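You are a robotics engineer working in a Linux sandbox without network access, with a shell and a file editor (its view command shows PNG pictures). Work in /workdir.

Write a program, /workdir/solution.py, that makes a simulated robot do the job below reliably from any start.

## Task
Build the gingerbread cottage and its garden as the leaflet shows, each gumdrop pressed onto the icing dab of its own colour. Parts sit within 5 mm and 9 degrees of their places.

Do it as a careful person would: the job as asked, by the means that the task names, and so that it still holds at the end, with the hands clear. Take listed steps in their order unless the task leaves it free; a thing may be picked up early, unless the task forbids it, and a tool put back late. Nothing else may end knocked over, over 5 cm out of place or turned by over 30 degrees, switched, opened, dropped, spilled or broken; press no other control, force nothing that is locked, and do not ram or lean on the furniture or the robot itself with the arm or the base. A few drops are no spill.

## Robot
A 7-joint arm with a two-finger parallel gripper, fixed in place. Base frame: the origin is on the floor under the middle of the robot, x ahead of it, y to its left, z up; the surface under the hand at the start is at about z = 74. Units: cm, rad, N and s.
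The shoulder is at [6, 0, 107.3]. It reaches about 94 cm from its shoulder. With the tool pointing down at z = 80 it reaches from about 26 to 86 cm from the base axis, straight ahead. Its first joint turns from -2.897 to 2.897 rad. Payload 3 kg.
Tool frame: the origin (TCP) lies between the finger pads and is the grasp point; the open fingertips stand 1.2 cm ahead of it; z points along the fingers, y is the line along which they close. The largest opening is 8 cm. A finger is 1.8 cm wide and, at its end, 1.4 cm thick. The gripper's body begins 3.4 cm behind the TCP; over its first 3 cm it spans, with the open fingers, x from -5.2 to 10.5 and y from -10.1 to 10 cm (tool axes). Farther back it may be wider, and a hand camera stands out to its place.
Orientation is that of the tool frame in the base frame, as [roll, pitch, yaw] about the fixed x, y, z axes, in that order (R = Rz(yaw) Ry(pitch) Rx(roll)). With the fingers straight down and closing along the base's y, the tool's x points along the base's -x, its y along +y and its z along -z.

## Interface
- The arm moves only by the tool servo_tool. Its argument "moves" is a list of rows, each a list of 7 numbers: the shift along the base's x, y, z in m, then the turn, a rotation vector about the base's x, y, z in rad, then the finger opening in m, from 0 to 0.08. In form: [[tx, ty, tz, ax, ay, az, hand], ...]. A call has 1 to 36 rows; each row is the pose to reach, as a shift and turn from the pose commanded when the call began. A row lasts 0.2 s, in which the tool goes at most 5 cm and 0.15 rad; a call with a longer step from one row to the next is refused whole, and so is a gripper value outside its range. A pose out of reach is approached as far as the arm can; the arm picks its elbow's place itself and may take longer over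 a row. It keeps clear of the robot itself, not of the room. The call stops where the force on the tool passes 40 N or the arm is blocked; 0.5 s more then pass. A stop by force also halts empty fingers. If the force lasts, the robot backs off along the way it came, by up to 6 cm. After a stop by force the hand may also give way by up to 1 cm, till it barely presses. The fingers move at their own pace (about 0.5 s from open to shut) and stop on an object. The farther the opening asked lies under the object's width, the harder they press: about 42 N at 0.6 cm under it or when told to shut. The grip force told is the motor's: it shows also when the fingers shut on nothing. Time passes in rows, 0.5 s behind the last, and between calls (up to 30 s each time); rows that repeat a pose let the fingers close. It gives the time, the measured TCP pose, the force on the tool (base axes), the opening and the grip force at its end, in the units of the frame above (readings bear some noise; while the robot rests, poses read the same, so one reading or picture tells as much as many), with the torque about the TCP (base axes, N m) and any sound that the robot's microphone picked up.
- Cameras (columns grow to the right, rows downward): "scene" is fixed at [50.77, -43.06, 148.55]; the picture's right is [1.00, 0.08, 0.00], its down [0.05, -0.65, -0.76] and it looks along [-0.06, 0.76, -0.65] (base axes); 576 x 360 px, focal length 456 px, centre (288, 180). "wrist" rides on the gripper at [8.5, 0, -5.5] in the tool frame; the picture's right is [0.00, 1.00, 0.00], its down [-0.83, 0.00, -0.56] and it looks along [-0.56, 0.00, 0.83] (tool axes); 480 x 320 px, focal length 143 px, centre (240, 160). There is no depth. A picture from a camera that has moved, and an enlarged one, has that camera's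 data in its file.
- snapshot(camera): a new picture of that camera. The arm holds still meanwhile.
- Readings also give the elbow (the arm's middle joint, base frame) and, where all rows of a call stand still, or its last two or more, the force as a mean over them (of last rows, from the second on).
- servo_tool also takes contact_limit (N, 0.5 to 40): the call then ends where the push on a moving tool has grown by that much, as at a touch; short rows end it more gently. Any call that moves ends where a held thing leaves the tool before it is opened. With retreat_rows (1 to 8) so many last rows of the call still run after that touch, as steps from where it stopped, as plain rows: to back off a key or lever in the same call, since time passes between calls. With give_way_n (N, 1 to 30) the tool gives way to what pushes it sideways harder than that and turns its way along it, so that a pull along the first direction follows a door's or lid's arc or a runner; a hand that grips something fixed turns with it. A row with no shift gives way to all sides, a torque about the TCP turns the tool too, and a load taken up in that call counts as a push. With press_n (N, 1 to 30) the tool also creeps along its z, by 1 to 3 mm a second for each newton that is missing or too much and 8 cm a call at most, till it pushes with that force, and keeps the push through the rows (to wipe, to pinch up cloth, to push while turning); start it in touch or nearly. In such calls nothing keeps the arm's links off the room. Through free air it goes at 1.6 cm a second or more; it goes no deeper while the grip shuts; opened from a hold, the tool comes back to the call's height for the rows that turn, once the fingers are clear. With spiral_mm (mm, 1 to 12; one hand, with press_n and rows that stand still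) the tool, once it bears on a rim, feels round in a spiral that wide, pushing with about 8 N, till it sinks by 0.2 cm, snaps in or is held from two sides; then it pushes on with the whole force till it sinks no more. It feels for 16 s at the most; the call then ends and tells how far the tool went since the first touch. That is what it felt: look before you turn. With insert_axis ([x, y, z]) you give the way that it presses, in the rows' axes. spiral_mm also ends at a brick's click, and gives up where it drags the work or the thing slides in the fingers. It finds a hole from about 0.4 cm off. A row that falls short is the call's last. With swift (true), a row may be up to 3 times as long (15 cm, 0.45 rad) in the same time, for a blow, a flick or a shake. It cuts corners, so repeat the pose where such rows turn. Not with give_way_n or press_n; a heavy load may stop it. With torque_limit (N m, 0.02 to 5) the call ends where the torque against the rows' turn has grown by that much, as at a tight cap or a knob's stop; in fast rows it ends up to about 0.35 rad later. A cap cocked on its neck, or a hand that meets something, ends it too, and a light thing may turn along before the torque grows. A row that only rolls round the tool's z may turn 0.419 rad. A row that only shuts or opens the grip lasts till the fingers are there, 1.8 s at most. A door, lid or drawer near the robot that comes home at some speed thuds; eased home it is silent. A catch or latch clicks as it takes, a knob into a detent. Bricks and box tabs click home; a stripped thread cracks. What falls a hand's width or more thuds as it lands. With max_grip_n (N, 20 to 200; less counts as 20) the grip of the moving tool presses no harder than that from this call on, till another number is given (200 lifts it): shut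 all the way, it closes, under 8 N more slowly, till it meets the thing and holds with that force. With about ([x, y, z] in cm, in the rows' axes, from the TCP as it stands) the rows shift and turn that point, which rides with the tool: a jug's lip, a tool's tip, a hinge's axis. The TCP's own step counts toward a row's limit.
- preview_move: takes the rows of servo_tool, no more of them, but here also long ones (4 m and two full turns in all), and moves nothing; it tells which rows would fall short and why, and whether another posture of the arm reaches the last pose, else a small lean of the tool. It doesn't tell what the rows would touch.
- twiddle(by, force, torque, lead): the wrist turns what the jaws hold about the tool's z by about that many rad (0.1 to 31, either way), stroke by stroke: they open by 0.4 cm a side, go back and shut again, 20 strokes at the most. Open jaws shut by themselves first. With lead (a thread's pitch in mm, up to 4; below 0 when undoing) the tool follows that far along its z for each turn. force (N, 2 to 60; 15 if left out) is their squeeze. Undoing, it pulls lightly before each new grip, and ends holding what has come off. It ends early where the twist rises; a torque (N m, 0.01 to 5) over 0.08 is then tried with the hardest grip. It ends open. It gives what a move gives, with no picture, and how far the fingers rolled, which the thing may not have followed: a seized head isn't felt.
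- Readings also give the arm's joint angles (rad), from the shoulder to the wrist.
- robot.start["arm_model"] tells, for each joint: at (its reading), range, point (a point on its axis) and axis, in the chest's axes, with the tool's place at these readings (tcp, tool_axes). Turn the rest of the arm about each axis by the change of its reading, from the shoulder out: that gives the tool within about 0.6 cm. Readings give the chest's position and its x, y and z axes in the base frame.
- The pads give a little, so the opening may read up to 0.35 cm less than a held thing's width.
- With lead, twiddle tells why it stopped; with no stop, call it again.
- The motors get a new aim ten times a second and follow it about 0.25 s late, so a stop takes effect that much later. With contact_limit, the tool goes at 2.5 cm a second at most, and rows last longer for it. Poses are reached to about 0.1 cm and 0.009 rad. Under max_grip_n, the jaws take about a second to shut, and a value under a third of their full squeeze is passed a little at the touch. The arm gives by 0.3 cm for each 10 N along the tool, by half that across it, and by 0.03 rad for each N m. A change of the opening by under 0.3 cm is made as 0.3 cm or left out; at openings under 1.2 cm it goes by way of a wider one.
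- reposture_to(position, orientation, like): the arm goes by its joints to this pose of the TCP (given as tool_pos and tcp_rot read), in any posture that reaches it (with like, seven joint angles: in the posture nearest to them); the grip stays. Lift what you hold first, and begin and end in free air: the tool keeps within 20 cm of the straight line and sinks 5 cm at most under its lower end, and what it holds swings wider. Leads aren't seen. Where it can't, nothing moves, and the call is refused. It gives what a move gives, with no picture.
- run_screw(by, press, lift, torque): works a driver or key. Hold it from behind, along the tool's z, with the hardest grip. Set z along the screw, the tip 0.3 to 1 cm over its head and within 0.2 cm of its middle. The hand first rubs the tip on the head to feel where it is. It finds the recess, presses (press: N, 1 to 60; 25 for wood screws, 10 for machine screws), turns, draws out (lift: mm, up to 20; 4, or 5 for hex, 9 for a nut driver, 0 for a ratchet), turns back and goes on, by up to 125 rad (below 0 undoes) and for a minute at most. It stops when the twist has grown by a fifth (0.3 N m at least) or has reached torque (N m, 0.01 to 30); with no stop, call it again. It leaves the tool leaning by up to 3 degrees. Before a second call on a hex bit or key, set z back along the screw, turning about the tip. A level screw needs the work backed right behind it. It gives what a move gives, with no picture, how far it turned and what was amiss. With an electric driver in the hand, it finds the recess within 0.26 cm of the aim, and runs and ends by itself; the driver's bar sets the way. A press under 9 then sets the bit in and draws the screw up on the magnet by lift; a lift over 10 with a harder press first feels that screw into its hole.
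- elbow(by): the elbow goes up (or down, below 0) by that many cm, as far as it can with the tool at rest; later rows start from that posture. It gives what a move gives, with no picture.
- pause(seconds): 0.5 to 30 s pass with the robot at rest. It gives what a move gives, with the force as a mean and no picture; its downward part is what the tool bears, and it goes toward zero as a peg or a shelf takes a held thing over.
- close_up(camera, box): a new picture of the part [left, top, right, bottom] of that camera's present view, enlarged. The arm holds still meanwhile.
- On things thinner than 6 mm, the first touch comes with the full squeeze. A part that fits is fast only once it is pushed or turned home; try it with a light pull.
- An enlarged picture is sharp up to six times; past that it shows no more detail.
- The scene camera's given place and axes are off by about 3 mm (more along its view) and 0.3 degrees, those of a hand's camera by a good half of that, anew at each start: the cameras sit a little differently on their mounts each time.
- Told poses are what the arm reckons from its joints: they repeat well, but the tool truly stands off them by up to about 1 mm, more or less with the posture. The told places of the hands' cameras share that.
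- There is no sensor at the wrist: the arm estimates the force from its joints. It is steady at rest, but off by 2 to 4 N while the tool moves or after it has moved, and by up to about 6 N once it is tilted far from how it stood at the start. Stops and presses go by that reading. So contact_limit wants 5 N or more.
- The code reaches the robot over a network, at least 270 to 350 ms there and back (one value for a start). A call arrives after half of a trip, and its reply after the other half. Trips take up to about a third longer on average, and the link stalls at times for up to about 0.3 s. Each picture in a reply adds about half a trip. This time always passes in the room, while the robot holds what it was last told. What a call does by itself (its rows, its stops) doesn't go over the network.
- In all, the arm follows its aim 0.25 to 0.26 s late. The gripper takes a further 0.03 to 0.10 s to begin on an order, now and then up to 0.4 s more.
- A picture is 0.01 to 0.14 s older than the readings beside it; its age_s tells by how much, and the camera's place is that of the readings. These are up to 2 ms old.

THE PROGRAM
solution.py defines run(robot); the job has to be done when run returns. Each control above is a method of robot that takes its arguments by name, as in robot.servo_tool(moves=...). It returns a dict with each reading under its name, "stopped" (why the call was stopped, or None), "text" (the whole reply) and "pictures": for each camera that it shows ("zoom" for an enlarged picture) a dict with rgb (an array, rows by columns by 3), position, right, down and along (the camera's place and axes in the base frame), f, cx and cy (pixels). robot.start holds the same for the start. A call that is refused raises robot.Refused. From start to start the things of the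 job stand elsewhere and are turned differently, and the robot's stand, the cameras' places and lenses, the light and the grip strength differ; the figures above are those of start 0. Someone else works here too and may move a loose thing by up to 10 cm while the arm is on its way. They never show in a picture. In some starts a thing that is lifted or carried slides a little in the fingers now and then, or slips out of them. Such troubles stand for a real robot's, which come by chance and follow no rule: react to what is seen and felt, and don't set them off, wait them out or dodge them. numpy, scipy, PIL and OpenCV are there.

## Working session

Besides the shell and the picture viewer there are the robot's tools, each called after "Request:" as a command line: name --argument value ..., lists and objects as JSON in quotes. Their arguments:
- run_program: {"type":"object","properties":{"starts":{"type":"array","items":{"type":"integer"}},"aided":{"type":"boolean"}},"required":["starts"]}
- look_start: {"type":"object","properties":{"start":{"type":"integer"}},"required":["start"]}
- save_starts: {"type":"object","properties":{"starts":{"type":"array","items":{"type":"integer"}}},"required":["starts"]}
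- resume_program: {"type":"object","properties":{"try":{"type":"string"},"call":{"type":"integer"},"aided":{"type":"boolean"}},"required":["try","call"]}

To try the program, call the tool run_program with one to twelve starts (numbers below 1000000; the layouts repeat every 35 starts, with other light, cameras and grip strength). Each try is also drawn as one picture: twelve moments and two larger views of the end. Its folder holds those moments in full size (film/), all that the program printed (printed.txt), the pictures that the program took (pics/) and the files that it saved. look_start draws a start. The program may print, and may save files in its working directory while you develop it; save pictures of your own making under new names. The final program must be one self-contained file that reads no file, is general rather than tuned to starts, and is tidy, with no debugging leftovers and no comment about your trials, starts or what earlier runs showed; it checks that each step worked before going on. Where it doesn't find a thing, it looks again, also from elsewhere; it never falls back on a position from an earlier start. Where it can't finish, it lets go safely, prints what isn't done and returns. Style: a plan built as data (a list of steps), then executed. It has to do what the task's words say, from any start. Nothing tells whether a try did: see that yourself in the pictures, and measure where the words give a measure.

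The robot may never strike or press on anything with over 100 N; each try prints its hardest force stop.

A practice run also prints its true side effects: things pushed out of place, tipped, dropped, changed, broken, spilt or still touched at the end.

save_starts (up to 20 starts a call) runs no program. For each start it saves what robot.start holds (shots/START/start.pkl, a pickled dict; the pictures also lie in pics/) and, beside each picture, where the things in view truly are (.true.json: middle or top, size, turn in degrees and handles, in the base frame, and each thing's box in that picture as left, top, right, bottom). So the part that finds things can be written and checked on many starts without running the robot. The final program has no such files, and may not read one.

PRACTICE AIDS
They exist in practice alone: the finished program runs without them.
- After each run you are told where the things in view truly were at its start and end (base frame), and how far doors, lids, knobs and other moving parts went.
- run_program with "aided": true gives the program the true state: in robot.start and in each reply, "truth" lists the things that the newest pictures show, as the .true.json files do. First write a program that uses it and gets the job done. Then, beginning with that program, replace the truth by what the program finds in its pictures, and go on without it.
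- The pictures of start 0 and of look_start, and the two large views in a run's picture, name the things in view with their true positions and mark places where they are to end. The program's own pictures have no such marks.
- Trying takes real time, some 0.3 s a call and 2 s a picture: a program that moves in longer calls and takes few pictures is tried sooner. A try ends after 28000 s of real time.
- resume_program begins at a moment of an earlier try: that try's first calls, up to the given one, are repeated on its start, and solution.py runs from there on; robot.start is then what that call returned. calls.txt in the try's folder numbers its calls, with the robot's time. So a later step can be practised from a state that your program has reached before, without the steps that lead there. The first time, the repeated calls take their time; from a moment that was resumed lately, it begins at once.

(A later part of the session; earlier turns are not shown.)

```bash
cd /workdir && cat src/f_build.py dev/main.py
```

```text
# ------------------------------------------------------------------ building

NUDGES = (0, 0, 0.05, -0.05, 0.1, -0.1)
GIVE = 0.03  # cm for each N on the tool


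def distance(shape, A, B):
    """How far the shape's farthest-moved point lies apart between two poses."""
    return np.linalg.norm(apply(A, shape.cloud) - apply(B, shape.cloud), axis=1).max()


def stance(thing):
    """The thing's pose once the fingers have closed on it, which stands a leaning biscuit up."""
    T = thing.T
    return T @ rot(x=-np.arctan2(T[2, 1], T[2, 2])) if thing.on_edge else T


def ways_round(thing):
    turns = GRIPS[thing.name].turns
    return [rot(z=2 * np.pi * k / turns) for k in range(turns)]


def awkwardness(tools, boxes, cloud):
    """What speaks against coming down to these poses of the hand: its lean and all that is near it."""
    tools = [shift(z=7) @ tools[0], shift(z=3) @ tools[0], *tools]
    room = np.min([clearance(T, boxes, cloud) for T in tools], 0)
    fingers, body = room[:8].min(), room[8:].min()
    return lean(tools[-1]) ** 2 + 3 * max(0, 0.5 - fingers) ** 2 + 2 * max(0, 1 - body) ** 2 + 3 * (body < 0.22) + 20 * (body < 0.1)


class Builder(Scene):
    """Carries out the steps of the plan."""

    def __init__(self, robot):
        super().__init__(robot)
        self.dragged = np.eye(4)
        self.gripped = None
        self.misses = 0

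    def note(self, *a):
        pass

    def around(self, thing, T):
        """The points of all other things near the pose T."""
        cloud = self.obstacles(thing)
        return cloud[np.linalg.norm((cloud - T[:3, 3])[:, :2], axis=1) < 24]

    def strain(self, *tools):
        """Nothing if the arm reaches these poses, and some way above them, with ease; infinite if it doesn't at all."""
        for cost, margin, rise in ((0, 0.12, 9), (2, 0.04, 3)):
            if all(self.arm.solve(T, margin) is not None for tool in tools for T in (tool, shift(z=rise) @ tool)):
                return cost
        return np.inf

    def choose(self, thing, step, failed):
        """The hold, and the ways round of the part and of its place, that suit both taking and placing it best, if any do."""
        grip = GRIPS[thing.name]
        boxes, body = hand_boxes(grip.opening), np.c_[thing.shape.low, thing.shape.high].reshape(1, 6)
        starts = [stance(thing) @ turn for turn in ways_round(thing)]
        goals = [self.board.T @ step.goal @ turn for turn in ways_round(thing)]
        ways = [step.way(thing.shape, goal) for goal in goals]
        at_start, at_goal = self.around(thing, starts[0]), self.around(thing, goals[0])
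        built = [other for other in self.others(thing) if other.carrier is self.board]
        crowding = [20 * max(0, 0.4 - min([clearance(way.entry, body, other.cloud)[0] for other in built], default=1))
                    for way in ways]
        prisms = [prism for other in built for prism in other.shape.placed(other.T)]

        def taking(k, G):
            tool = starts[k] @ G
            return awkwardness([tool], boxes, at_start) + sum(abs(tool[:3, 1] @ T[:3, 1]) > 0.9 for T in failed), [tool]

        def placing(k, G):
            entry, corner = ways[k].entry, ways[k].corner
            tools = [T @ G for T in (entry, *ways[k].descent[:2], ways[k].descent[-1])]
            cost = awkwardness(tools, boxes, at_goal) + crowding[k]
            if corner is not None:
                eye, corner = (entry @ G @ MOUNT)[:3, 3], apply(entry, [corner * 1.05])
                cost += 0.6 * any(prism.hides(eye, corner)[0] for prism in prisms + thing.shape.placed(entry))
                cost += 0.3 * (1 - unit(eye - corner[0])[2])
            return cost, tools

        def cheapest(rate, G, limit):
            found = (np.inf, 0)
            for (cost, tools), k in sorted(((rate(k, G), k) for k in range(grip.turns)), key=lambda option: option[0][0]):
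                if cost < min(limit, found[0]):
                    found = min(found, (cost + self.strain(*tools), k))
            return found

        best = (12.0, None, 0, 0)
        for cost, G in sorted(grip.holds, key=lambda hold: hold[0] + lean(hold[1]) ** 2):
            if cost + lean(G) ** 2 < best[0]:
                take, start = cheapest(taking, G, best[0] - cost)
                place, goal = cheapest(placing, G, best[0] - cost - take) if take < np.inf else (np.inf, 0)
                if cost + take + place < best[0]:
                    best = (cost + take + place, G, start, goal)
        cost, G, start, goal = best
        if G is None:
            return None
        self.note("choose", thing.name, cost, G[:3, 3], G[2, 0], G[0, 0])
        return G, ways_round(thing)[start], step.goal @ ways_round(thing)[goal]

    def better_places(self, rack):
        """Free places close to the rack's own, those first where its biscuits are easiest to get at."""
        arm, parts = self.arm, [thing for thing in self.others() if thing.carrier is rack]
        view, rest = self.camera.shoot(box_round(rack.T[:3, 3], 17)), self.obstacles(rack, *parts)
        tall, low = cKDTree(rest[rest[:, 2] > TABLE + 6, :2]), cKDTree(rest[rest[:, 2] < TABLE + 3, :2])
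        ground = rack.T[:3, 3] + np.mgrid[-19:19:0.5, -19:19:0.5, 0:1].reshape(3, -1).T
        ground = ground[view.shows(ground, self.blockers(rack) + rack.shape.placed(rack.T))]
        ground = ground[likeness(view.sample(view.project(ground)[None])[0], "table") < 0.1]

        def covered(T):
            return (np.abs(apply(inv(T), ground)[:, :2]) < rack.shape.high[:2] + 0.5).all(1)

        def free(T):
            return (covered(T) & ~covered(rack.T)).sum() < 6 and low.query(apply(T, rack.shape.cloud)[:, :2])[0].min() > 0.9

        def bother(T):
            places = apply(T, [part.local[:3, 3] for part in parts])
            return sum(max(0, arm.radius(place) - 76) ** 2 + max(0, 13 - tall.query(place[:2])[0]) ** 2 for place in places)

        places = [shift(far * np.cos(way), far * np.sin(way)) @ rack.T @ inv(self.dragged) @ rot(z=turn)
                  for far in (2.5, 4.2) for way in np.arange(16) * np.pi / 8 for turn in (0, 0.2, -0.2, 0.4, -0.4)]
        return sorted((T for T in places if all(map(free, arm.line(rack.T, T, 2.0, 0.3)))), key=bother)

    def within_reach(self, thing, step, T):
        """Whether the part could be taken and placed if its rack stood at T."""
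        rack, now = thing.carrier, thing.carrier.T
        rack.T = T
        choice = self.choose(thing, step, [])
        rack.T = now
        return choice is not None

    def make_room(self, thing, step):
        """Drags the part's rack by one of its ends, never far from where it first stood, till the hand gets at the part."""
        arm, rack = self.arm, thing.carrier
        boxes, cloud = hand_boxes(8.0), self.obstacles(rack)
        rest = self.obstacles(rack, *(other for other in self.things if other.carrier is rack))
        grips = [shift(0, y, 2.2) @ hand_down(heading, tilt)
                 for y in (7.2, 4.5, -4.5, -7.2) for heading in (np.pi / 2, -np.pi / 2) for tilt in LEANS]
        grips = sorted(((awkwardness([rack.T @ G], boxes, cloud), G) for G in grips), key=lambda grip: grip[0])
        for T in self.better_places(rack)[:30]:
            G = next((G for cost, G in grips
                      if cost + awkwardness([T @ G], boxes, rest) < 3 and not self.strain(rack.T @ G, T @ G)), None)
            if G is not None and self.within_reach(thing, step, T):
                arm.jaws(8.0)
                self.travel(shift(z=4) @ rack.T @ G)
                self.refit(rack, [self.camera.shoot(rack.cloud)], 0.5)
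                self.note("drag", (inv(rack.T) @ T)[:3, 3], rotvec(inv(rack.T) @ T), G[:3, 3], lean(G))
                if not arm.move(shift(z=2) @ rack.T @ G, rack.T @ G, step=0.6, contact_limit=8):
                    arm.jaws(7.2)
                    arm.move(T @ G, step=0.4, contact_limit=12)
                    self.dragged = self.dragged @ inv(rack.T) @ arm.aim @ inv(G)
                    rack.T = arm.aim @ inv(G)
                    arm.jaws(8.0)
                arm.move(shift(z=4) @ arm.aim, step=1.2)
                return

    def size_up(self, thing, G, overview=None):
        """Brings the open fingers above the part and measures it from there."""
        if thing.on_edge:
            self.arm.jaws(0.0)
        self.arm.jaws(GRIPS[thing.name].opening)
        self.travel(shift(z=3.5) @ stance(thing) @ G)
        view = self.camera.shoot(thing.cloud)
        if not (self.refit(thing, [view], 0.7, IN_RACK, 0.6) if thing.on_edge
                else self.refit(thing, [view], 0.6) and self.refit(thing, [overview, view], 0.4)):
            raise Trouble(f"the {thing.name} has been moved")

    def close_on(self, thing, G):
        """Lowers the fingers round the part and grips it."""
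        arm, grip, tool = self.arm, GRIPS[thing.name], stance(thing) @ G
        mouth = shift(*(thing.T @ G - tool)[:3, 3]) @ tool
        arm.move(shift(z=3) @ mouth, shift(z=2) @ mouth, step=1.5)
        if arm.move(mouth, tool, step=0.6, contact_limit=8):
            raise Trouble(f"the fingers met something beside the {thing.name}")
        self.held, self.hold, self.gripped = thing, inv(G), inv(G)
        for opening in grip.squeeze:
            arm.jaws(opening)
        self.note("gripped", arm.gap, arm.reply["finger_force"])
        if not self.has_hold() or abs(arm.gap - grip.width) > 0.05 + 0.05 * grip.width:
            self.let_go()
            raise Trouble(f"the fingers missed the {thing.name}")
        if thing.on_edge:
            off = inv(stance(thing)) @ self.camera.shoot(thing.cloud).tool @ inv(G)
            self.note("off", off[:3, 3], rotvec(off))
            self.hold = self.gripped = inv(pose(off[:3, 3] * [1, 0, 1], rotvec(off) * [0, 1, 0]) @ G)

    def take(self, thing, step, failed):
        """Finds the part, grips and lifts it. Returns its place on the board, the way round that suits the grip."""
        overview = self.locate(thing.carrier or thing)
        if thing.carrier and failed:
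            overview = self.examine(thing)
        choice = self.choose(thing, step, failed)
        if choice is None:
            if thing.carrier and thing.carrier.name == "small rack":
                self.make_room(thing, step)
            raise Trouble(f"the {thing.name} can't be reached")
        G, turn, goal = choice
        thing.T = thing.T @ turn
        self.size_up(thing, G, overview)
        failed.append(stance(thing) @ G)
        self.close_on(thing, G)
        self.arm.move(shift(z=0.5) @ self.arm.aim, shift(z=3.5) @ self.arm.aim, step=1.0)
        self.check_grip()
        return goal

    def straighten(self, thing):
        """Grips and frees a biscuit on the board if a miss has left it leaning."""
        place, choice = thing.local, self.choose(thing, thing.step, [])
        if choice is not None:
            G, turn, _ = choice
            thing.local = place @ turn
            try:
                self.size_up(thing, G)
                self.note("straighten", thing.T[2, 1])
                if abs(thing.T[2, 1]) > 0.025:
                    thing.local = place @ turn @ rot(x=thing.T[2, 1])
                    self.close_on(thing, G)
                    self.let_go()
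            finally:
                thing.local = place

    def has_hold(self):
        return self.arm.grip_force > 0.6

    def check_grip(self):
        if not self.has_hold():
            raise Trouble(f"the {self.held.name} has slipped out of the fingers")

    def let_go(self):
        self.arm.jaws(GRIPS[self.held.name].opening)
        self.held = None
        self.arm.move(shift(z=0.6) @ self.arm.aim, shift(z=4) @ self.arm.aim, step=1.2)

    def sites(self, goal, way):
        """The edges that the held biscuit has to meet: those of its slot, or of each biscuit that it locks into."""
        place, built = cKDTree(apply(goal, self.held.shape.cloud)), [other for other in self.others() if other.carrier is self.board]
        for thing in built if way.corner is None else [self.board]:
            T, colours = inv(self.board.T) @ thing.T, thing.shape.colours
            rows = thing.shape.marks @ T[:3, :3].T
            rows[:, 0] += T[:3, 3]
            near = (place.query(rows[:, 0])[0] < 1.9) & (colours != "foil")
            if near.any():
                yield Shape(self.board.shape.prisms[:1], [(colour, rows[near & (colours == colour)]) for colour in set(colours[near])])

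    def sight(self, goal, way, afresh=False):
        """Measures the board and the part in the fingers together. Returns whether the board is where it was thought to be.

        A biscuit has to meet narrow openings, so for it the edges round those have the last word.
        """
        self.check_grip()
        thing, board, seen = self.held, self.board, True
        cloud, centre = apply(self.arm.aim @ self.hold, thing.shape.cloud), (board.T @ goal)[:3, 3]
        views = [self.camera.shoot(np.r_[cloud, box_round(centre, 9 if afresh or not thing.on_edge else 3)])]
        if way.corner is not None and not afresh:
            views.append(self.camera.shoot(box_round(apply(board.T @ goal, way.corner + UP), 2)))
        if afresh or not thing.on_edge:
            seen = self.refit(board, views, 0.7 if afresh else 0.25, [0.3, 0.3, 0.03, 0.001, 0.001, 0.008])
        if seen and thing.on_edge:
            at = shift(*goal[:3, 3])
            fits = [adjust(views, site, lambda x, _: board.T @ at @ pose(x[:3], x[3] * UP) @ inv(at),
                           [0.1, 0.1, 0.02, 0.002], 0.35, self.blockers(board), blur=0.1) for site in self.sites(goal, way)]
            self.note("site", *(value for pair in fits for value in pair))
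            numbers = np.mean([numbers for numbers, share in fits if share > 0.5] or np.zeros((1, 4)), 0)
            board.T = board.T @ at @ pose(numbers[:3], numbers[3] * UP) @ inv(at)
        blockers, slid = self.blockers(thing), 0.0
        if way.corner is None:
            slid = slide(views[0], thing.shape, self.gripped, blockers)
            slack = [0.08, 0.02, 0.08, 0.004, 0.006 if thing.on_edge else 0.03, 0.004, 0.01]
        else:
            slack = [0.02, 0.02, 0.02, 0.004, 0.006, 0.004, 0.05 + 0.3 * np.sin(lean(self.arm.aim))]

        def hold(x):
            return pose(x[:3], x[3:6]) @ shift(z=slid) @ self.gripped @ shift(x[6])

        numbers, share = adjust(views, thing.shape, lambda x, view: view.tool @ hold(x), slack, 0.35, blockers)
        self.hold = hold(numbers)
        self.note("slid" if slid else "sight", seen, slid, share, numbers[:3], numbers[3:])
        return seen

    def reach_for(self, T):
        """The tool's pose that brings the held part to the pose T on the board."""
        return self.board.T @ T @ inv(self.hold)

    def hover(self, goal, way):
        """Carries the part to above its place, higher than all that is built, and makes sure of the board."""
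        tallest = max(other.cloud[:, 2].max() for other in self.others() if self.board in (other, other.carrier))
        rise = max(3, tallest + 1.5 - apply(self.board.T @ way.entry, self.held.shape.cloud)[:, 2].min())
        for _ in range(2):
            self.travel(self.reach_for(shift(z=rise) @ way.entry))
            if self.sight(goal, way, afresh=True):
                return
            self.locate(self.board)

    def peek(self, goal, way):
        """If the cottage hides the slot from the camera, draws the hand back for a look at it."""
        middle, entry = apply(self.board.T @ goal, [1.1 * UP]), self.reach_for(shift(z=way.depth + 0.5) @ goal)
        away = unit((entry - entry @ MOUNT)[:3, 3] * (1 - UP))
        prisms = [prism for other in self.others() if other.carrier is self.board for prism in other.shape.placed(other.T)]
        for back in (0, 7, 9):
            tool = shift(*back * away + 1.5 * UP) @ entry
            if not any(prism.hides((tool @ MOUNT)[:3, 3], middle)[0] for prism in prisms):
                if back and not self.strain(tool):
                    self.travel(tool)
                    self.sight(goal, way)
                return

    def line_up(self, goal, way):
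        """Brings the held part to the start of its way in."""
        for _ in range(3):
            tool = self.reach_for(way.entry)
            self.arm.move(shift(z=0.6) @ tool, step=1.5)
            self.arm.move(tool, step=0.3)
            self.sight(goal, way)
            T = inv(self.board.T) @ self.arm.aim @ self.hold
            self.note("entry", (inv(way.entry) @ T)[:3, 3], distance(self.held.shape, T, way.entry))
            if distance(self.held.shape, T, way.entry) < 0.2:
                return

    def sink(self, depth):
        """Takes note that the part hangs lower in the fingers by depth."""
        tool = self.arm.aim
        self.hold = self.gripped = inv(tool) @ shift(z=-depth) @ tool @ self.gripped

    def gauge(self, goal, way):
        """Stands the held biscuit on the icing beside its slot, which either shows or undoes a slide in the fingers."""
        arm, cloud = self.arm, self.around(self.held, self.board.T @ goal)
        self.hold = self.gripped
        tool = max((self.reach_for(goal @ shift(0, side, way.depth)) for side in (1.1, -1.1)),
                   key=lambda T: clearance(T, hand_boxes(arm.gap), cloud).min())
        arm.move(shift(z=2.2) @ tool, step=1.5)
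        arm.move(shift(z=1.1) @ tool, step=0.4)
        stop = arm.move(tool, tool, step=0.2, contact_limit=8)
        self.note("gauge", stop and "STOP", arm.tool[2, 3] - tool[2, 3], arm.force)
        self.sink(max(0, arm.tool[2, 3] - tool[2, 3] - 0.04))
        arm.move(shift(z=0.5) @ arm.aim, step=0.25)
        self.sight(goal, way)

    def seat(self, goal, way):
        """Lowers the held part into its place; a hand that ends too high has met something on the way."""
        arm = self.arm
        free, start, tools = arm.force[2], arm.aim, [self.reach_for(T) for T in (way.entry, *way.descent) for _ in range(2)]
        pace = dict(step=0.4) if way.corner is None else dict(step=0.14, swing=0.02)
        for poses in (tools, tools[-2:]):
            stop = arm.move(*poses, contact_limit=9, **pace)
            self.check_grip()
            short = arm.tool[2, 3] - tools[-1][2, 3] + GIVE * max(0, arm.force[2] - free)
            self.note("stage", stop and "STOP", short, arm.force[2] - free, (inv(tools[-1]) @ arm.tool)[:3, 3])
            if not (stop and way.play < short < 0.35):
                break
        if short > way.play:
            self.misses += 1
            self.sink(min(0, arm.tool[2, 3] - self.reach_for(shift(z=way.depth) @ goal)[2, 3]))
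            arm.move(shift(z=max(0, start[2, 3] - arm.aim[2, 3])) @ arm.aim, step=0.6)
            raise Trouble(f"the {self.held.name} doesn't go into its place")

    def inspect(self, thing, goal):
        """Makes sure that the part that has been let go sits in its place."""
        thing.carrier, thing.local = self.board, goal
        self.examine(thing)
        error = inv(goal) @ thing.local
        off, turned = np.linalg.norm(apply(error, thing.shape.middle) - thing.shape.middle), np.linalg.norm(rotvec(error))
        self.note("inspect", off, turned)
        if off > 0.38 or turned > 0.12:
            raise Trouble(f"the {thing.name} doesn't sit in its place")

    def press(self, thing):
        """Pushes on the gumdrop's top with the shut fingers, a little harder each time, until it snaps fast."""
        arm, top = self.arm, shift(*apply(thing.T, thing.shape.high[2] * UP))
        boxes, cloud, heading = hand_boxes(0.0), self.around(thing, top), arm.stance(arm.aim)[2]
        options = [(0.02 * abs(turn), top @ hand_down(heading + turn, tilt) @ shift(-0.58 * np.sign(tilt), 0, -1.2))
                   for turn in np.arange(-12, 12) * np.pi / 12 for tilt in LEANS]
        options.sort(key=lambda option: option[0] + awkwardness([shift(z=-0.2) @ option[1]], boxes, cloud))
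        tool = next((T for _, T in options if not self.strain(T)), None)
        if tool is None:
            raise Trouble(f"the {thing.name} can't be reached")
        arm.jaws(0.0)
        self.travel(shift(z=1.5) @ tool)
        arm.move(shift(z=0.3) @ tool, step=0.6)
        for depth in np.arange(0.3, 2.0, 0.15):
            stop = arm.move(shift(z=-depth) @ tool, shift(z=-depth) @ tool, step=0.15)
            self.note("press", lean(tool), depth, arm.force, arm.tool[2, 3] - tool[2, 3])
            if stop or "snap" in arm.heard or arm.force[2] > 28 or arm.tool[2, 3] < tool[2, 3] - 0.7:
                break
        arm.move(shift(z=0.5) @ tool, shift(z=4) @ tool, step=1.2)
        if "snap" not in arm.heard:
            raise Trouble(f"the {thing.name} doesn't snap on")

    def put_back(self):
        """Brings the held part down to where it came from; its rack may have been moved meanwhile."""
        arm, thing = self.arm, self.held
        if thing.carrier:
            self.locate(thing.carrier)
        self.travel(shift(z=3) @ stance(thing) @ inv(self.hold))
        view = self.camera.shoot(thing.carrier.cloud if thing.carrier else thing.cloud)
        if thing.carrier:
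            self.refit(thing.carrier, [view], 0.4, [0.1, 0.1, 0.02, 0.001, 0.001, 0.003])
        tool = stance(thing) @ inv(self.hold)
        arm.move(shift(z=1.6) @ tool, step=0.5)
        arm.move(shift(z=0.15) @ tool, step=0.3, contact_limit=8)

    def recover(self):
        """Frees the hand after trouble."""
        arm, thing = self.arm, self.held
        arm.move(shift(z=2) @ arm.aim, step=1.0)
        if thing and self.has_hold():
            self.put_back()
        if thing:
            if not thing.carrier:
                thing.T = shift(*(arm.aim[:3, 3] - thing.T[:3, 3])[:2]) @ thing.T
            self.let_go()

    def withdraw(self):
        """Lifts the hand well clear of everything."""
        arm = self.arm
        try:
            if self.held:
                self.recover()
            self.travel(shift(*arm.polar(arm.azimuth(arm.aim[:3, 3]), 50, TABLE + 34)) @ hand_down(arm.stance(arm.aim)[2]))
        except (Trouble, arm.robot.Refused) as trouble:
            print(f"The hand couldn't withdraw: {trouble}.")

    def do(self, step):
        """Carries out one step, starting it afresh after trouble."""
        thing = next(thing for thing in self.things if thing.name == step.part and thing.step is None)
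        failed, self.misses, self.arm.heard = [], 0, ""
        for attempts_left in range(5, -1, -1):
            try:
                for other in self.things:
                    if self.misses and other.name == step.onto:
                        self.straighten(other)
                goal = self.take(thing, step, failed)
                way = step.way(thing.shape, goal @ shift(y=NUDGES[self.misses]))
                self.hover(goal, way)
                if way.corner is not None:
                    self.peek(goal, way)
                    self.gauge(goal, way)
                self.line_up(goal, way)
                self.seat(goal, way)
                self.let_go()
                self.inspect(thing, goal)
                if way.press and "snap" not in self.arm.heard:
                    self.press(thing)
                if "crash" in self.arm.heard:
                    raise Trouble("something broke")
                thing.step, thing.local = step, goal
                return
            except Trouble as trouble:
                self.note("trouble", trouble)
                self.recover()
                if "crash" in self.arm.heard:
                    raise Trouble("something broke") from trouble
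                if not attempts_left:
                    raise


def run(robot):
    builder, to_do = Builder(robot), list(PLAN)
    try:
        builder.survey()
        while to_do:
            builder.do(to_do[0])
            to_do.pop(0)
    except (Trouble, robot.Refused) as trouble:
        print(f"Stopped because {trouble}. Not done: {', '.join(step.part for step in to_do)}.")
    builder.withdraw()

# ---- dev hook
import pickle, traceback, copy, time as _time
_LOG=open('log.txt','w')
def _f(x):
    if isinstance(x,(np.ndarray,np.floating,float)): return str(np.round(x,3).tolist()).replace(', ',' ')
    return str(x)
class Spy:
    def __init__(s,r): s._r=r; s.start=r.start; s.Refused=r.Refused; s.n=0; s.now=r.start.get('truth',[]); s.rec=[('start',{},s.slim(r.start))]
    def slim(s,rep):
        rep=dict(rep); rep['pictures']={k:{a:b for a,b in p.items() if a!='rgb'} for k,p in rep.get('pictures',{}).items()}; return rep
    def __getattr__(s,k):
        f=getattr(s._r,k)
        def g(**kw):
            rep=f(**kw); s.n+=1; s.rec.append((k,kw,s.slim(rep)))
            if rep.get('truth'): s.now=rep['truth']
            for l in rep['text'].split('\n'):
                if 'heard' in l: log('SOUND',l[-100:])
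            if rep.get('stopped'): log('STOP',str(rep['stopped'])[:100],rep['contact_force'])
            return rep
        return g
SPY=None
def log(*a): _LOG.write(f'{SPY.n if SPY else 0} '+' '.join(_f(x) for x in a)+'\n'); _LOG.flush()
Builder.note=lambda self,*a: log(*a)
Scene.note=lambda self,*a: log(*a)
_do=Builder.do
def _do2(self,step):
    log('=== STEP',step.part,'clock',self.arm.reply['clock'])
    SPY.states[SPY.n]=(PLAN_INDEX(step),[(t.name,None if t.carrier is None else self.things.index(t.carrier),t.local) for t in self.things],self.camera.white,self.camera.amend,self.arm.aim,self.arm.opening)
    return _do(self,step)
PLAN_INDEX=lambda step:[k for k,s in enumerate(PLAN) if s is step][0]
Builder.do=_do2
_run=run
def run(robot):
    global SPY
    SPY=Spy(robot); SPY.states={}
    try: _run(SPY)
    except Exception: log('EXC',traceback.format_exc()[-900:])
    finally:
        log('END clock',SPY.rec[-1][2].get('clock')); pickle.dump((SPY.rec,SPY.states),open('rec.pkl','wb')); pickle.dump(SPY.shots,open('shots.pkl','wb'))
_init=Builder.__init__
def _init2(self,robot):
    _init(self,robot); SPY.b=self; SPY.shots={}
Builder.__init__=_init2
_shoot=Camera.shoot
def _shoot2(self,points):
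    v=_shoot(self,points); b=SPY.b
    SPY.shots[SPY.n]=([(t.name,None if t.carrier is None else b.things.index(t.carrier),t.local) for t in b.things],None if b.held is None else b.things.index(b.held),b.hold,self.white,self.amend,b.arm.aim,b.arm.gap)
    return v
Camera.shoot=_shoot2
```

Request:
run_program --starts '[141,142,143,144,145,146,147,148]' --aided true

```text
start 141: the program ran to its end; ended at 903 s after 435 calls; force stops 0; side effects: none; picture: runs/077_start141/film.png
truly, at the start (base frame, cm): iced cake board middle [43.9, 35.8, 75.1], turned -45.0 degrees; gingerbread side wall middle [25.5, 57.0, 78.2], turned 28.0 degrees; doorway gable middle [21.9, 63.7, 79.7], turned 28.0 degrees; gingerbread roof panel middle [14.3, 45.2, 75.0], turned 66.0 degrees; gingerbread fence middle [63.3, 28.0, 76.9], turned 40.0 degrees; gingerbread side wall middle [27.3, 53.6, 78.2], turned 28.0 degrees; window gable middle [23.7, 60.3, 79.7], turned 28.0 degrees; gingerbread roof panel middle [6.8, 67.4, 75.0], turned 138.0 degrees; gingerbread fence middle [65.6, 25.3, 76.9], turned 40.0 degrees; forked tree half middle [72.6, 17.0, 78.8], turned 40.0 degrees; pointed tree half middle [70.3, 19.8, 79.1], turned 40.0 degrees; red gingerbread door middle [67.9, 22.5, 77.3], turned 40.0 degrees; wafer roll middle [87.9, 15.0, 74.7], turned 24.0 degrees; red gumdrop middle [38.1, 14.2, 75.0], turned 81.0 degrees; yellow gumdrop middle [50.2, 8.3, 75.5], turned 123.0 degrees; green gumdrop middle [67.8, 9.4, 75.0], turned 149.0 degrees
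truly, at the end (base frame, cm): iced cake board middle [43.9, 35.9, 75.1], turned -44.0 degrees; gingerbread side wall middle [46.2, 38.7, 78.4], turned 45.0 degrees; doorway gable middle [39.8, 38.2, 80.9], turned -45.0 degrees; gingerbread roof panel middle [46.0, 38.7, 83.9], turned 135.0 degrees; gingerbread fence middle [38.1, 28.4, 77.1], turned -45.0 degrees; gingerbread side wall middle [40.2, 44.6, 78.4], turned -135.0 degrees; window gable middle [46.6, 45.1, 80.9], turned 136.0 degrees; gingerbread roof panel middle [40.2, 44.4, 83.9], turned 135.0 degrees; gingerbread fence middle [30.1, 36.2, 77.1], turned 135.0 degrees; forked tree half middle [54.2, 33.5, 79.0], turned 135.0 degrees; pointed tree half middle [54.1, 33.5, 80.3], turned 45.0 degrees; red gingerbread door middle [37.2, 37.8, 77.5], turned -134.0 degrees; wafer roll middle [43.2, 41.7, 86.6], turned -45.0 degrees; red gumdrop middle [42.0, 30.5, 77.2], turned 175.0 degrees; yellow gumdrop middle [46.8, 28.9, 77.2], turned 107.0 degrees; green gumdrop middle [43.7, 25.0, 77.2], turned 90.0 degrees

start 142: the program ran to its end; ended at 1092 s after 502 calls; force stops 0; side effects: none; picture: runs/077_start142/film.png
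truly, at the start (base frame, cm): iced cake board middle [48.6, 41.7, 75.1], turned 73.0 degrees; gingerbread side wall middle [34.5, 69.2, 78.2], turned 58.0 degrees; doorway gable middle [28.1, 73.2, 79.7], turned 58.0 degrees; gingerbread roof panel middle [23.5, 53.0, 75.0], turned 47.0 degrees; gingerbread fence middle [69.9, 32.0, 76.9], turned 45.0 degrees; gingerbread side wall middle [37.7, 67.2, 78.2], turned 58.0 degrees; window gable middle [31.3, 71.2, 79.7], turned 58.0 degrees; gingerbread roof panel middle [12.0, 64.5, 75.0], turned 23.0 degrees; gingerbread fence middle [72.4, 29.4, 76.9], turned 45.0 degrees; forked tree half middle [80.0, 21.8, 78.8], turned 45.0 degrees; pointed tree half middle [77.5, 24.3, 79.1], turned 45.0 degrees; red gingerbread door middle [75.0, 26.9, 77.3], turned 45.0 degrees; wafer roll middle [91.9, 16.4, 74.7], turned 100.0 degrees; red gumdrop middle [86.6, 29.0, 75.0], turned -132.0 degrees; yellow gumdrop middle [60.2, 24.8, 75.4], turned -52.0 degrees; green gumdrop middle [61.4, 13.8, 75.0], turned 62.0 degrees
truly, at the end (base frame, cm): iced cake board middle [48.6, 41.8, 75.1], turned 73.0 degrees; gingerbread side wall middle [45.2, 42.5, 78.4], turned 163.0 degrees; doorway gable middle [48.6, 37.1, 80.9], turned 73.0 degrees; gingerbread roof panel middle [42.8, 34.6, 83.9], turned 73.0 degrees; gingerbread fence middle [58.0, 40.2, 77.1], turned 73.0 degrees; window gable middle [39.4, 39.8, 80.9], turned 73.0 degrees; gingerbread roof panel middle [45.1, 42.3, 83.9], turned -107.0 degrees; gingerbread fence middle [54.8, 29.4, 77.1], turned 73.0 degrees; forked tree half middle [45.9, 52.0, 79.0], turned -107.0 degrees; pointed tree half middle [45.9, 51.9, 80.3], turned 163.0 degrees; red gingerbread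 door middle [50.0, 34.9, 77.5], turned 163.0 degrees; wafer roll middle [43.8, 38.5, 86.6], turned -107.0 degrees; red gumdrop middle [54.3, 42.6, 77.2], turned 32.0 degrees; yellow gumdrop middle [53.5, 47.6, 77.2], turned -12.0 degrees; green gumdrop middle [58.4, 46.6, 77.2], turned 156.0 degrees; purple gumdrop middle [56.9, 51.3, 77.2], turned -27.0 degrees

start 143: the program ran to its end; ended at 942 s after 449 calls; force stops 0; side effects: none; picture: runs/077_start143/film.png
truly, at the start (base frame, cm): iced cake board middle [48.3, 31.2, 75.1], turned 54.0 degrees; gingerbread side wall middle [31.5, 45.2, 78.2], turned 45.0 degrees; doorway gable middle [26.1, 50.6, 79.7], turned 45.0 degrees; gingerbread roof panel middle [19.4, 74.3, 75.0], turned 16.0 degrees; gingerbread fence middle [75.1, 26.8, 76.9], turned 68.0 degrees; gingerbread side wall middle [34.2, 42.6, 78.2], turned 45.0 degrees; window gable middle [28.8, 47.9, 79.7], turned 45.0 degrees; gingerbread roof panel middle [14.1, 55.1, 75.0], turned -98.0 degrees; gingerbread fence middle [78.4, 25.4, 76.9], turned 68.0 degrees; forked tree half middle [88.5, 21.4, 78.8], turned 68.0 degrees; pointed tree half middle [85.1, 22.7, 79.1], turned 68.0 degrees; red gingerbread door middle [81.8, 24.1, 77.3], turned 68.0 degrees; wafer roll middle [55.4, 8.4, 74.7], turned -78.0 degrees; red gumdrop middle [86.6, 6.3, 75.0], turned 88.0 degrees; yellow gumdrop middle [63.7, 2.0, 75.0], turned 125.0 degrees; green gumdrop middle [66.6, 20.6, 75.5], turned -11.0 degrees
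truly, at the end (base frame, cm): iced cake board middle [48.3, 31.2, 75.1], turned 54.0 degrees; doorway gable middle [46.8, 26.7, 80.9], turned 54.0 degrees; gingerbread roof panel middle [40.5, 26.2, 83.9], turned -126.0 degrees; gingerbread fence middle [70.4, 25.1, 76.1], turned 117.0 degrees; gingerbread roof panel middle [45.2, 32.8, 83.9], turned 54.0 degrees; gingerbread fence middle [50.0, 17.5, 77.1], turned 54.0 degrees; forked tree half middle [49.2, 41.7, 79.0], turned -126.0 degrees; pointed tree half middle [49.2, 41.6, 80.3], turned -37.0 degrees; wafer roll middle [42.7, 29.6, 86.6], turned -126.0 degrees; red gumdrop middle [86.6, 6.3, 75.0], turned 88.0 degrees; yellow gumdrop middle [63.7, 2.0, 75.0], turned 125.0 degrees; green gumdrop middle [66.6, 20.6, 75.5], turned -11.0 degrees; purple gumdrop middle [69.8, -2.4, 75.0], turned 50.0 degrees; blue sweet tile middle [67.8, 14.6, 74.5], turned -51.0 degrees; narrow slotted block middle [81.9, 24.1, 75.0], turned -22.0 degrees
Stopped because the fence isn't where it should be. Not done: fence, red gumdrop, yellow gumdrop, green gumdrop, purple gumdrop.

start 144: the program ran to its end; ended at 1009 s after 492 calls; force stops 0; side effects: none; picture: runs/077_start144/film.png
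truly, at the start (base frame, cm): iced cake board middle [50.1, 36.3, 75.1], turned -42.0 degrees; gingerbread side wall middle [38.7, 62.1, 78.2], turned 64.0 degrees; doorway gable middle [31.8, 65.5, 79.7], turned 64.0 degrees; gingerbread roof panel middle [22.6, 48.0, 75.0], turned 160.0 degrees; gingerbread fence middle [71.4, 26.8, 76.9], turned 53.0 degrees; gingerbread side wall middle [42.1, 60.5, 78.2], turned 64.0 degrees; window gable middle [35.2, 63.8, 79.7], turned 64.0 degrees; gingerbread roof panel middle [25.6, 77.7, 75.0], turned -52.0 degrees; gingerbread fence middle [74.3, 24.6, 76.9], turned 53.0 degrees; forked tree half middle [82.9, 18.0, 78.8], turned 53.0 degrees; pointed tree half middle [80.0, 20.2, 79.1], turned 53.0 degrees; red gingerbread door middle [77.2, 22.4, 77.3], turned 53.0 degrees; wafer roll middle [62.1, 1.1, 74.7], turned -13.0 degrees; red gumdrop middle [67.6, 14.8, 75.5], turned 154.0 degrees; yellow gumdrop middle [74.2, 6.9, 75.0], turned 21.0 degrees; green gumdrop middle [77.9, 1.0, 75.0], turned -113.0 degrees
truly, at the end (base frame, cm): iced cake board middle [50.1, 36.3, 75.1], turned -42.0 degrees; gingerbread side wall middle [52.3, 39.1, 78.4], turned -132.0 degrees; doorway gable middle [46.0, 38.3, 80.9], turned -42.0 degrees; gingerbread roof panel middle [52.2, 39.2, 83.9], turned 138.0 degrees; gingerbread fence middle [44.7, 28.4, 77.1], turned 138.0 degrees; gingerbread side wall middle [46.0, 44.7, 78.4], turned -132.0 degrees; window gable middle [52.4, 45.4, 80.9], turned -42.0 degrees; gingerbread roof panel middle [46.2, 44.6, 83.9], turned -42.0 degrees; gingerbread fence middle [36.3, 36.0, 77.1], turned 138.0 degrees; forked tree half middle [60.5, 34.3, 79.0], turned 138.0 degrees; pointed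 tree half middle [60.5, 34.3, 80.3], turned -132.0 degrees; red gingerbread door middle [43.3, 37.9, 77.5], turned -132.0 degrees; wafer roll middle [49.2, 41.9, 86.6], turned -42.0 degrees; red gumdrop middle [48.5, 30.8, 77.2], turned -51.0 degrees; yellow gumdrop middle [53.3, 29.4, 77.2], turned -169.0 degrees; green gumdrop middle [50.3, 25.4, 77.2], turned -155.0 degrees

start 145: the program ran to its end; ended at 943 s after 449 calls; force stops 0; side effects: none; picture: runs/077_start145/film.png
truly, at the start (base frame, cm): iced cake board middle [42.9, 51.3, 75.1], turned 127.0 degrees; gingerbread side wall middle [28.7, 73.4, 78.2], turned 35.0 degrees; doorway gable middle [24.3, 79.6, 79.7], turned 35.0 degrees; gingerbread roof panel middle [15.8, 60.7, 75.0], turned 58.0 degrees; gingerbread fence middle [61.3, 39.9, 76.9], turned 47.0 degrees; gingerbread side wall middle [30.9, 70.3, 78.2], turned 35.0 degrees; window gable middle [26.5, 76.5, 79.7], turned 35.0 degrees; gingerbread roof panel middle [0.6, 77.4, 75.0], turned 163.0 degrees; gingerbread fence middle [63.9, 37.5, 76.9], turned 47.0 degrees; forked tree half middle [71.8, 30.1, 78.8], turned 47.0 degrees; pointed tree half middle [69.1, 32.6, 79.1], turned 47.0 degrees; red gingerbread door middle [66.5, 35.0, 77.3], turned 47.0 degrees; wafer roll middle [61.2, 15.5, 74.7], turned 97.0 degrees; red gumdrop middle [66.9, 46.1, 75.0], turned -39.0 degrees; yellow gumdrop middle [38.4, 28.3, 75.0], turned 93.0 degrees; green gumdrop middle [48.8, 22.8, 75.0], turned -175.0 degrees
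truly, at the end (base frame, cm): iced cake board middle [43.0, 51.3, 75.1], turned 127.0 degrees; gingerbread side wall middle [40.3, 48.9, 78.4], turned 37.0 degrees; doorway gable middle [46.7, 48.4, 80.9], turned 127.0 degrees; gingerbread roof panel middle [40.5, 48.8, 83.9], turned -53.0 degrees; gingerbread fence middle [49.9, 57.9, 77.1], turned 127.0 degrees; gingerbread side wall middle [45.4, 42.2, 78.4], turned -143.0 degrees; window gable middle [39.1, 42.6, 80.9], turned 127.0 degrees; gingerbread roof panel middle [45.4, 42.3, 83.9], turned -53.0 degrees; gingerbread fence middle [56.6, 48.9, 77.1], turned 127.0 degrees; forked tree half middle [33.2, 55.1, 79.0], turned 127.0 degrees; pointed tree half middle [33.1, 55.1, 80.3], turned 37.0 degrees; wafer roll middle [43.0, 45.6, 86.6], turned -53.0 degrees; red gumdrop middle [45.6, 56.4, 77.2], turned 26.0 degrees; yellow gumdrop middle [41.2, 58.7, 77.2], turned -50.0 degrees; green gumdrop middle [44.9, 62.1, 77.2], turned -169.0 degrees; purple gumdrop middle [40.2, 63.7, 77.2], turned -159.0 degrees

start 146: the program ran to its end; ended at 266 s after 128 calls; force stops 0; side effects: gb gable0 broken; picture: runs/077_start146/film.png
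truly, at the start (base frame, cm): iced cake board middle [70.0, 0.0, 75.1], turned -90.0 degrees; gingerbread side wall middle [74.9, 25.5, 78.2], turned -2.0 degrees; doorway gable middle [75.1, 33.1, 79.7], turned -2.0 degrees; gingerbread roof panel middle [57.9, 25.5, 75.0], turned -130.0 degrees; gingerbread fence middle [77.9, -20.6, 76.9], turned -3.0 degrees; gingerbread side wall middle [74.8, 21.7, 78.2], turned -2.0 degrees; window gable middle [75.0, 29.3, 79.7], turned -2.0 degrees; gingerbread roof panel middle [61.5, 51.3, 75.0], turned 39.0 degrees; gingerbread fence middle [77.7, -24.2, 76.9], turned -3.0 degrees; forked tree half middle [77.2, -35.0, 78.8], turned -3.0 degrees; pointed tree half middle [77.4, -31.4, 79.1], turned -3.0 degrees; red gingerbread door middle [77.6, -27.8, 77.3], turned -3.0 degrees; wafer roll middle [58.7, -18.9, 74.7], turned 99.0 degrees; red gumdrop middle [62.9, -30.2, 75.5], turned -71.0 degrees; yellow gumdrop middle [61.5, -39.4, 75.5], turned -123.0 degrees; green gumdrop middle [69.7, -24.8, 75.5], turned -116.0 degrees
truly, at the end (base frame, cm): iced cake board middle [70.0, 0.0, 75.1], turned -90.0 degrees; gingerbread side wall middle [73.5, 0.3, 78.4], turned 0.0 degrees; doorway gable middle [-1015.0, -1430.0, -5995.1], turned -2.0 degrees; gingerbread roof panel middle [57.9, 25.5, 75.0], turned -130.0 degrees; gingerbread fence middle [77.9, -20.6, 76.9], turned -3.0 degrees; gingerbread side wall middle [73.5, 8.7, 78.4], turned 0.0 degrees; window gable middle [78.3, 4.5, 80.9], turned 90.0 degrees; gingerbread roof panel middle [61.5, 51.3, 75.0], turned 39.0 degrees; gingerbread fence middle [77.7, -24.2, 76.9], turned -3.0 degrees; forked tree half middle [77.2, -35.0, 78.8], turned -3.0 degrees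; pointed tree half middle [77.4, -31.4, 79.1], turned -3.0 degrees; red gingerbread door middle [77.6, -27.8, 77.3], turned -3.0 degrees; wafer roll middle [58.7, -18.9, 74.7], turned 99.0 degrees; red gumdrop middle [62.9, -30.2, 75.5], turned -71.0 degrees; yellow gumdrop middle [61.5, -39.4, 75.5], turned -123.0 degrees; green gumdrop middle [69.7, -24.8, 75.5], turned -116.0 degrees
Stopped because something broke. Not done: doorway gable, door, roof, roof, wafer, forked tree, pointed tree, fence, fence, red gumdrop, yellow gumdrop, green gumdrop, purple gumdrop.

start 147: the program ran to its end; ended at 978 s after 468 calls; force stops 0; side effects: none; picture: runs/077_start147/film.png
truly, at the start (base frame, cm): iced cake board middle [42.8, 43.3, 75.1], turned -51.0 degrees; gingerbread side wall middle [24.8, 60.1, 78.2], turned 39.0 degrees; doorway gable middle [20.1, 66.0, 79.7], turned 39.0 degrees; gingerbread roof panel middle [-1.6, 68.9, 75.0], turned -123.0 degrees; gingerbread fence middle [67.7, 30.5, 76.9], turned 41.0 degrees; gingerbread side wall middle [27.2, 57.1, 78.2], turned 39.0 degrees; window gable middle [22.4, 63.0, 79.7], turned 39.0 degrees; gingerbread roof panel middle [13.4, 79.7, 75.0], turned -24.0 degrees; gingerbread fence middle [70.1, 27.8, 76.9], turned 41.0 degrees; forked tree half middle [77.2, 19.6, 78.8], turned 41.0 degrees; pointed tree half middle [74.8, 22.4, 79.1], turned 41.0 degrees; red gingerbread door middle [72.5, 25.1, 77.3], turned 41.0 degrees; wafer roll middle [77.1, 8.7, 74.7], turned 158.0 degrees; red gumdrop middle [69.1, 3.1, 75.0], turned -178.0 degrees; yellow gumdrop middle [37.1, 25.6, 75.0], turned -160.0 degrees; green gumdrop middle [56.9, 13.6, 75.5], turned -89.0 degrees
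truly, at the end (base frame, cm): iced cake board middle [42.9, 43.3, 75.1], turned -50.0 degrees; gingerbread side wall middle [45.4, 45.8, 78.4], turned -141.0 degrees; doorway gable middle [38.9, 46.0, 80.9], turned -50.0 degrees; gingerbread roof panel middle [45.2, 45.9, 83.9], turned -51.0 degrees; gingerbread fence middle [36.3, 36.3, 77.1], turned 130.0 degrees; gingerbread side wall middle [40.0, 52.3, 78.4], turned 39.0 degrees; window gable middle [46.4, 52.1, 80.9], turned -51.0 degrees; gingerbread roof panel middle [40.0, 52.1, 83.9], turned -51.0 degrees; gingerbread fence middle [29.1, 45.0, 77.1], turned 129.0 degrees; forked tree half middle [52.8, 39.9, 79.0], turned 129.0 degrees; pointed tree half middle [52.8, 39.8, 80.3], turned 39.0 degrees; red gingerbread door middle [36.3, 45.9, 77.5], turned -140.0 degrees; wafer roll middle [42.7, 49.1, 86.6], turned -51.0 degrees; red gumdrop middle [40.4, 38.1, 77.2], turned 144.0 degrees; yellow gumdrop middle [45.0, 36.0, 77.2], turned -46.0 degrees; green gumdrop middle [41.5, 32.5, 77.2], turned -64.0 degrees

start 148: the program ran to its end; ended at 866 s after 438 calls; force stops 0; side effects: none; picture: runs/077_start148/film.png
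truly, at the start (base frame, cm): iced cake board middle [52.5, 47.0, 75.1], turned -41.0 degrees; gingerbread side wall middle [39.8, 69.0, 78.2], turned 47.0 degrees; doorway gable middle [34.3, 74.2, 79.7], turned 47.0 degrees; gingerbread roof panel middle [21.1, 51.2, 75.0], turned 78.0 degrees; gingerbread fence middle [69.8, 32.5, 76.9], turned 40.0 degrees; gingerbread side wall middle [42.5, 66.3, 78.2], turned 47.0 degrees; window gable middle [37.0, 71.6, 79.7], turned 47.0 degrees; gingerbread roof panel middle [17.7, 82.7, 75.0], turned 156.0 degrees; gingerbread fence middle [72.1, 29.8, 76.9], turned 40.0 degrees; forked tree half middle [79.0, 21.5, 78.8], turned 40.0 degrees; pointed tree half middle [76.7, 24.3, 79.1], turned 40.0 degrees; red gingerbread door middle [74.4, 27.0, 77.3], turned 40.0 degrees; wafer roll middle [78.0, 35.0, 74.7], turned 46.0 degrees; red gumdrop middle [58.7, 15.0, 75.0], turned 66.0 degrees; yellow gumdrop middle [53.8, 12.9, 75.0], turned 153.0 degrees; green gumdrop middle [65.9, 4.6, 75.0], turned 110.0 degrees
truly, at the end (base frame, cm): iced cake board middle [52.5, 47.0, 75.1], turned -41.0 degrees; gingerbread side wall middle [54.6, 49.9, 78.4], turned 49.0 degrees; doorway gable middle [48.3, 49.0, 80.9], turned -41.0 degrees; gingerbread roof panel middle [54.5, 49.9, 83.9], turned 139.0 degrees; gingerbread fence middle [47.3, 39.0, 77.1], turned 139.0 degrees; gingerbread side wall middle [48.3, 55.3, 78.4], turned 49.0 degrees; window gable middle [54.6, 56.2, 80.9], turned 139.0 degrees; gingerbread roof panel middle [48.3, 55.2, 83.9], turned 139.0 degrees; gingerbread fence middle [38.7, 46.4, 77.1], turned 139.0 degrees; forked tree half middle [62.9, 45.3, 79.0], turned 139.0 degrees; pointed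 tree half middle [62.9, 45.2, 80.3], turned 49.0 degrees; red gingerbread door middle [45.7, 48.5, 77.5], turned 49.0 degrees; wafer roll middle [51.4, 52.6, 86.6], turned 139.0 degrees; red gumdrop middle [51.0, 41.4, 77.2], turned 158.0 degrees; yellow gumdrop middle [55.9, 40.2, 77.2], turned -142.0 degrees; green gumdrop middle [53.0, 36.1, 77.2], turned -139.0 degrees
```

```bash
cd /workdir && cat dev/sum.py; python3 dev/sum.py 077; echo; tail -40 runs/077_start146/log.txt; echo; grep -n "STEP fence" runs/077_start143/log.txt
```

```text
import sys,glob,re
for d in sorted(glob.glob(f'/workdir/runs/{sys.argv[1]}*')):
    o=d.split('/')[-1]+':'; P=None
    for l in open(d+'/log.txt'):
        w=l.split()
        if len(w)<2 or not w[0].isdigit(): continue
        n=w[0]
        if w[1]=='===': o+=f' |{n} '+''.join(x[:3] for x in w[3:w.index('clock')][:1])+' '
        elif w[1]=='stage': o+=('s' if w[2]=='None' else 'S')+(f'{float(w[3]):.2f}'[1:] if float(w[3])>.15 else '')
        elif w[1]=='entry': o+='e'
        elif w[1]=='slid': o+=f'~{float(w[3]):.1f}'
        elif w[1]=='pinch': o+='P' if float(w[2])>.52 else ''
        elif w[1]=='gauge': o+=('G' if w[2]!='None' else '')+(f'g{float(w[3]):.2f}' if abs(float(w[3]))>.1 else '')
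        elif w[1]=='sight' and w[2]=='False': o+='B'
        elif w[1]=='inspect':
            if float(w[2])>.22 or float(w[3])>.06: o+=f'({float(w[2]):.2f} r{float(w[3]):.2f})'
        elif w[1]=='trouble': o+=f'<{n} '+' '.join(w[2:])[:70].replace('the ','')+'>'
        elif w[1]=='SOUND': o+=f'!' if 'snap' in l else f'<{n} {l.strip().split("SOUND")[1][-40:]}>'
        elif w[1]=='press': P=l
        elif w[1]=='STOP' and 'as much as was asked' not in l: o+=f'<{n} STOP {l.split(":")[1][:32] if ":" in l else l[:50]}>'
        elif w[1]=='EXC': o+=' EXC '+[x for x in open(d+'/log.txt').read().split('EXC')[1].split('\n') if x.strip()][-2][-80:]
        elif w[1]=='END': o+=f' END {n}'
    p=open(d+'/printed.txt').read().strip()
    print(o+('\n   PRINTED: '+p[-300:] if p else ''))
077_start141: |17 wal es |47 wal es |76 win es |101 doo es |123 doo es |156 roo es |177 roo es |196 waf es |217 for es |246 poi es |268 fen es |297 fen es |326 red es! |351 yel es! |379 gre es! |405 pur es! END 435
077_start142: |17 wal es |49 wal es |80 win es |103 doo es |128 doo es |159 roo es |182 roo es |202 waf es |223 for es |253 poi es |275 fen es |305 fen <319 STOP  the held thing left the tool; t><319 fence has slipped out of fingers>es |353 red es! |381 yel <392 fingers missed yellow gumdrop>es.23(0.44 r0.01)<412 yellow gumdrop doesn't sit in its place>es! |443 gre ~0.2e~0.2es! |473 pur es! END 502
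077_start143: |19 wal es |49 wal es |78 win es |101 doo es |123 doo es.49<150 door doesn't go into its place>es |192 roo es |215 roo <225 STOP  the held thing left the tool; t><225 roof has slipped out of fingers>es |250 waf es |269 for es |300 poi ~0.6~0.7eS.06<319 pointed tree doesn't go into its place>es.29 |367 fen es |396 fen <409 STOP  the held thing left the tool; t><409 arm was stopped on its way (stopped in row 17: held thing left><417 fence isn't where it should be><424 fence isn't where it should be><431 fence isn't where it should be><438 fence isn't where it should be><447 fence isn't where it should be> END 449
   PRINTED: Stopped because the fence isn't where it should be. Not done: fence, red gumdrop, yellow gumdrop, green gumdrop, purple gumdrop.
077_start144: |17 wal es |47 wal es |79 win es |101 doo es |123 doo Gg0.30es |156 roo <162 roof has been moved>es |183 roo es |205 waf es |227 for es |256 poi eS.98<276 pointed tree doesn't go into its place>es |321 fen es |350 fen es |381 red es! |408 yel es! |437 gre es! |465 pur es! END 492
077_start145: |17 wal es |47 wal es |77 win es |101 doo es |124 doo es |156 roo es |177 roo es |198 waf es |217 for es |246 poi es |268 fen es |297 fen es |327 red es! |359 yel es! |388 gre es! |417 pur es! END 449
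077_start146: |21 wal es |50 wal es |79 win es |101 doo <111  heard: crash>es<126 doorway gable isn't where it should be> END 128
   PRINTED: Stopped because something broke. Not done: doorway gable, door, roof, roof, wafer, forked tree, pointed tree, fence, fence, red gumdrop, yellow gumdrop, green gumdrop, purple gumdrop.
077_start147: |17 wal es |46 wal es |76 win es |100 doo es.16 |122 doo es |155 roo es |175 roo es |194 waf es |215 for es |244 poi es |268 fen es |297 fen es(0.58 r0.17)<326 fence doesn't sit in its place>g0.12es |358 red es! |385 yel es! |415 gre es! |441 pur es! END 468
077_start148: |17 wal es |46 wal es |75 win es |97 doo es |119 doo es |152 roo <157 roof has been moved>es |177 roo es |200 waf es |219 for es |248 poi es |270 fen es |299 fen es |330 red es! |356 yel es! |383 gre es! |410 pur es! END 438

75 stage None 0.05 0.5 [0.126 0.027 -0.127]
79 refit board 1.0 [0.007 0.012 -0.016] [0.0 -0.001 0.001]
79 examine 0.958 [0.119 -0.006 0.084] [-0.0 -0.001 -0.002]
79 inspect 0.143 0.002
79 === STEP window gable clock 164.7
81 spot big rack 0.77 [0.0 -0.25 0.001]
81 refit big rack 0.852 [0.045 0.142 -0.001] [-0.0 0.0 0.005]
81 choose window gable 0.0 [0.0 -0.0 9.0] -0.0 1.0
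85 refit window gable 0.986 [-0.03 -0.001 0.001] [-0.003 -0.0 0.0]
89 gripped 0.61 4.7
90 off [-0.003 -0.036 0.016] [0.0 0.002 0.004]
93 refit board 0.986 [-0.131 -0.07 -0.016] [-0.0 0.001 0.002]
93 site [0.035 0.008 -0.001 -0.0] 0.824 [0.074 -0.043 -0.002 0.0] 0.933
93 sight True 0.0 0.989 [0.014 -0.007 -0.058] [-0.006 0.002 -0.004 0.0]
96 site [0.023 0.012 -0.001 -0.0] 0.889 [0.026 -0.022 -0.001 -0.0] 0.833
96 sight True 0.0 0.978 [0.01 0.0 -0.051] [-0.011 0.001 -0.007 0.0]
96 entry [-0.02 -0.102 -0.044] 0.15
97 stage None 0.011 -0.5 [-0.037 0.081 -0.012]
101 refit board 0.583 [-0.008 0.0 -0.005] [0.0 -0.0 -0.001]
101 examine 0.995 [0.039 0.185 0.066] [0.013 0.0 -0.003]
101 inspect 0.144 0.013
101 === STEP doorway gable clock 206.8
103 spot big rack 0.824 [0.0 0.0 0.001]
103 refit big rack 0.828 [0.016 0.037 0.0] [0.0 0.0 0.005]
103 choose doorway gable 0.0 [0.0 -0.0 9.0] -0.0 1.0
107 refit doorway gable 1.0 [-0.002 0.028 0.002] [-0.002 0.001 0.004]
111 SOUND heard: crash
111 gripped 0.65 23.9
112 off [-0.019 0.008 0.056] [0.001 0.001 0.003]
115 refit board 1.0 [0.088 0.064 0.007] [0.0 -0.0 -0.001]
115 site [-0.012 0.042 -0.001 -0.0] 0.957 [0.032 0.043 0.0 0.0] 0.93
115 sight True 0.0 0.042 [-0.042 -0.001 -0.05] [-0.0 -0.0 0.0 -0.001]
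118 site [-0.03 -0.017 -0.0 0.0] 0.939 [-0.025 -0.008 -0.001 -0.0] 0.956
118 sight True 0.0 0.05 [-0.063 -0.003 -0.043] [-0.0 -0.001 0.0 -0.001]
118 entry [-0.043 -0.024 0.003] 0.057
119 stage None -0.039 -0.5 [0.067 -0.096 0.039]
123 refit board 1.0 [-0.041 0.027 0.016] [0.0 0.0 0.002]
126 refit board 0.874 [0.057 -0.204 -0.012] [-0.001 -0.0 -0.002]
126 trouble the doorway gable isn't where it should be
128 END clock 265.8

251:367 === STEP fence clock 770.4
271:396 === STEP fence clock 829.5
```

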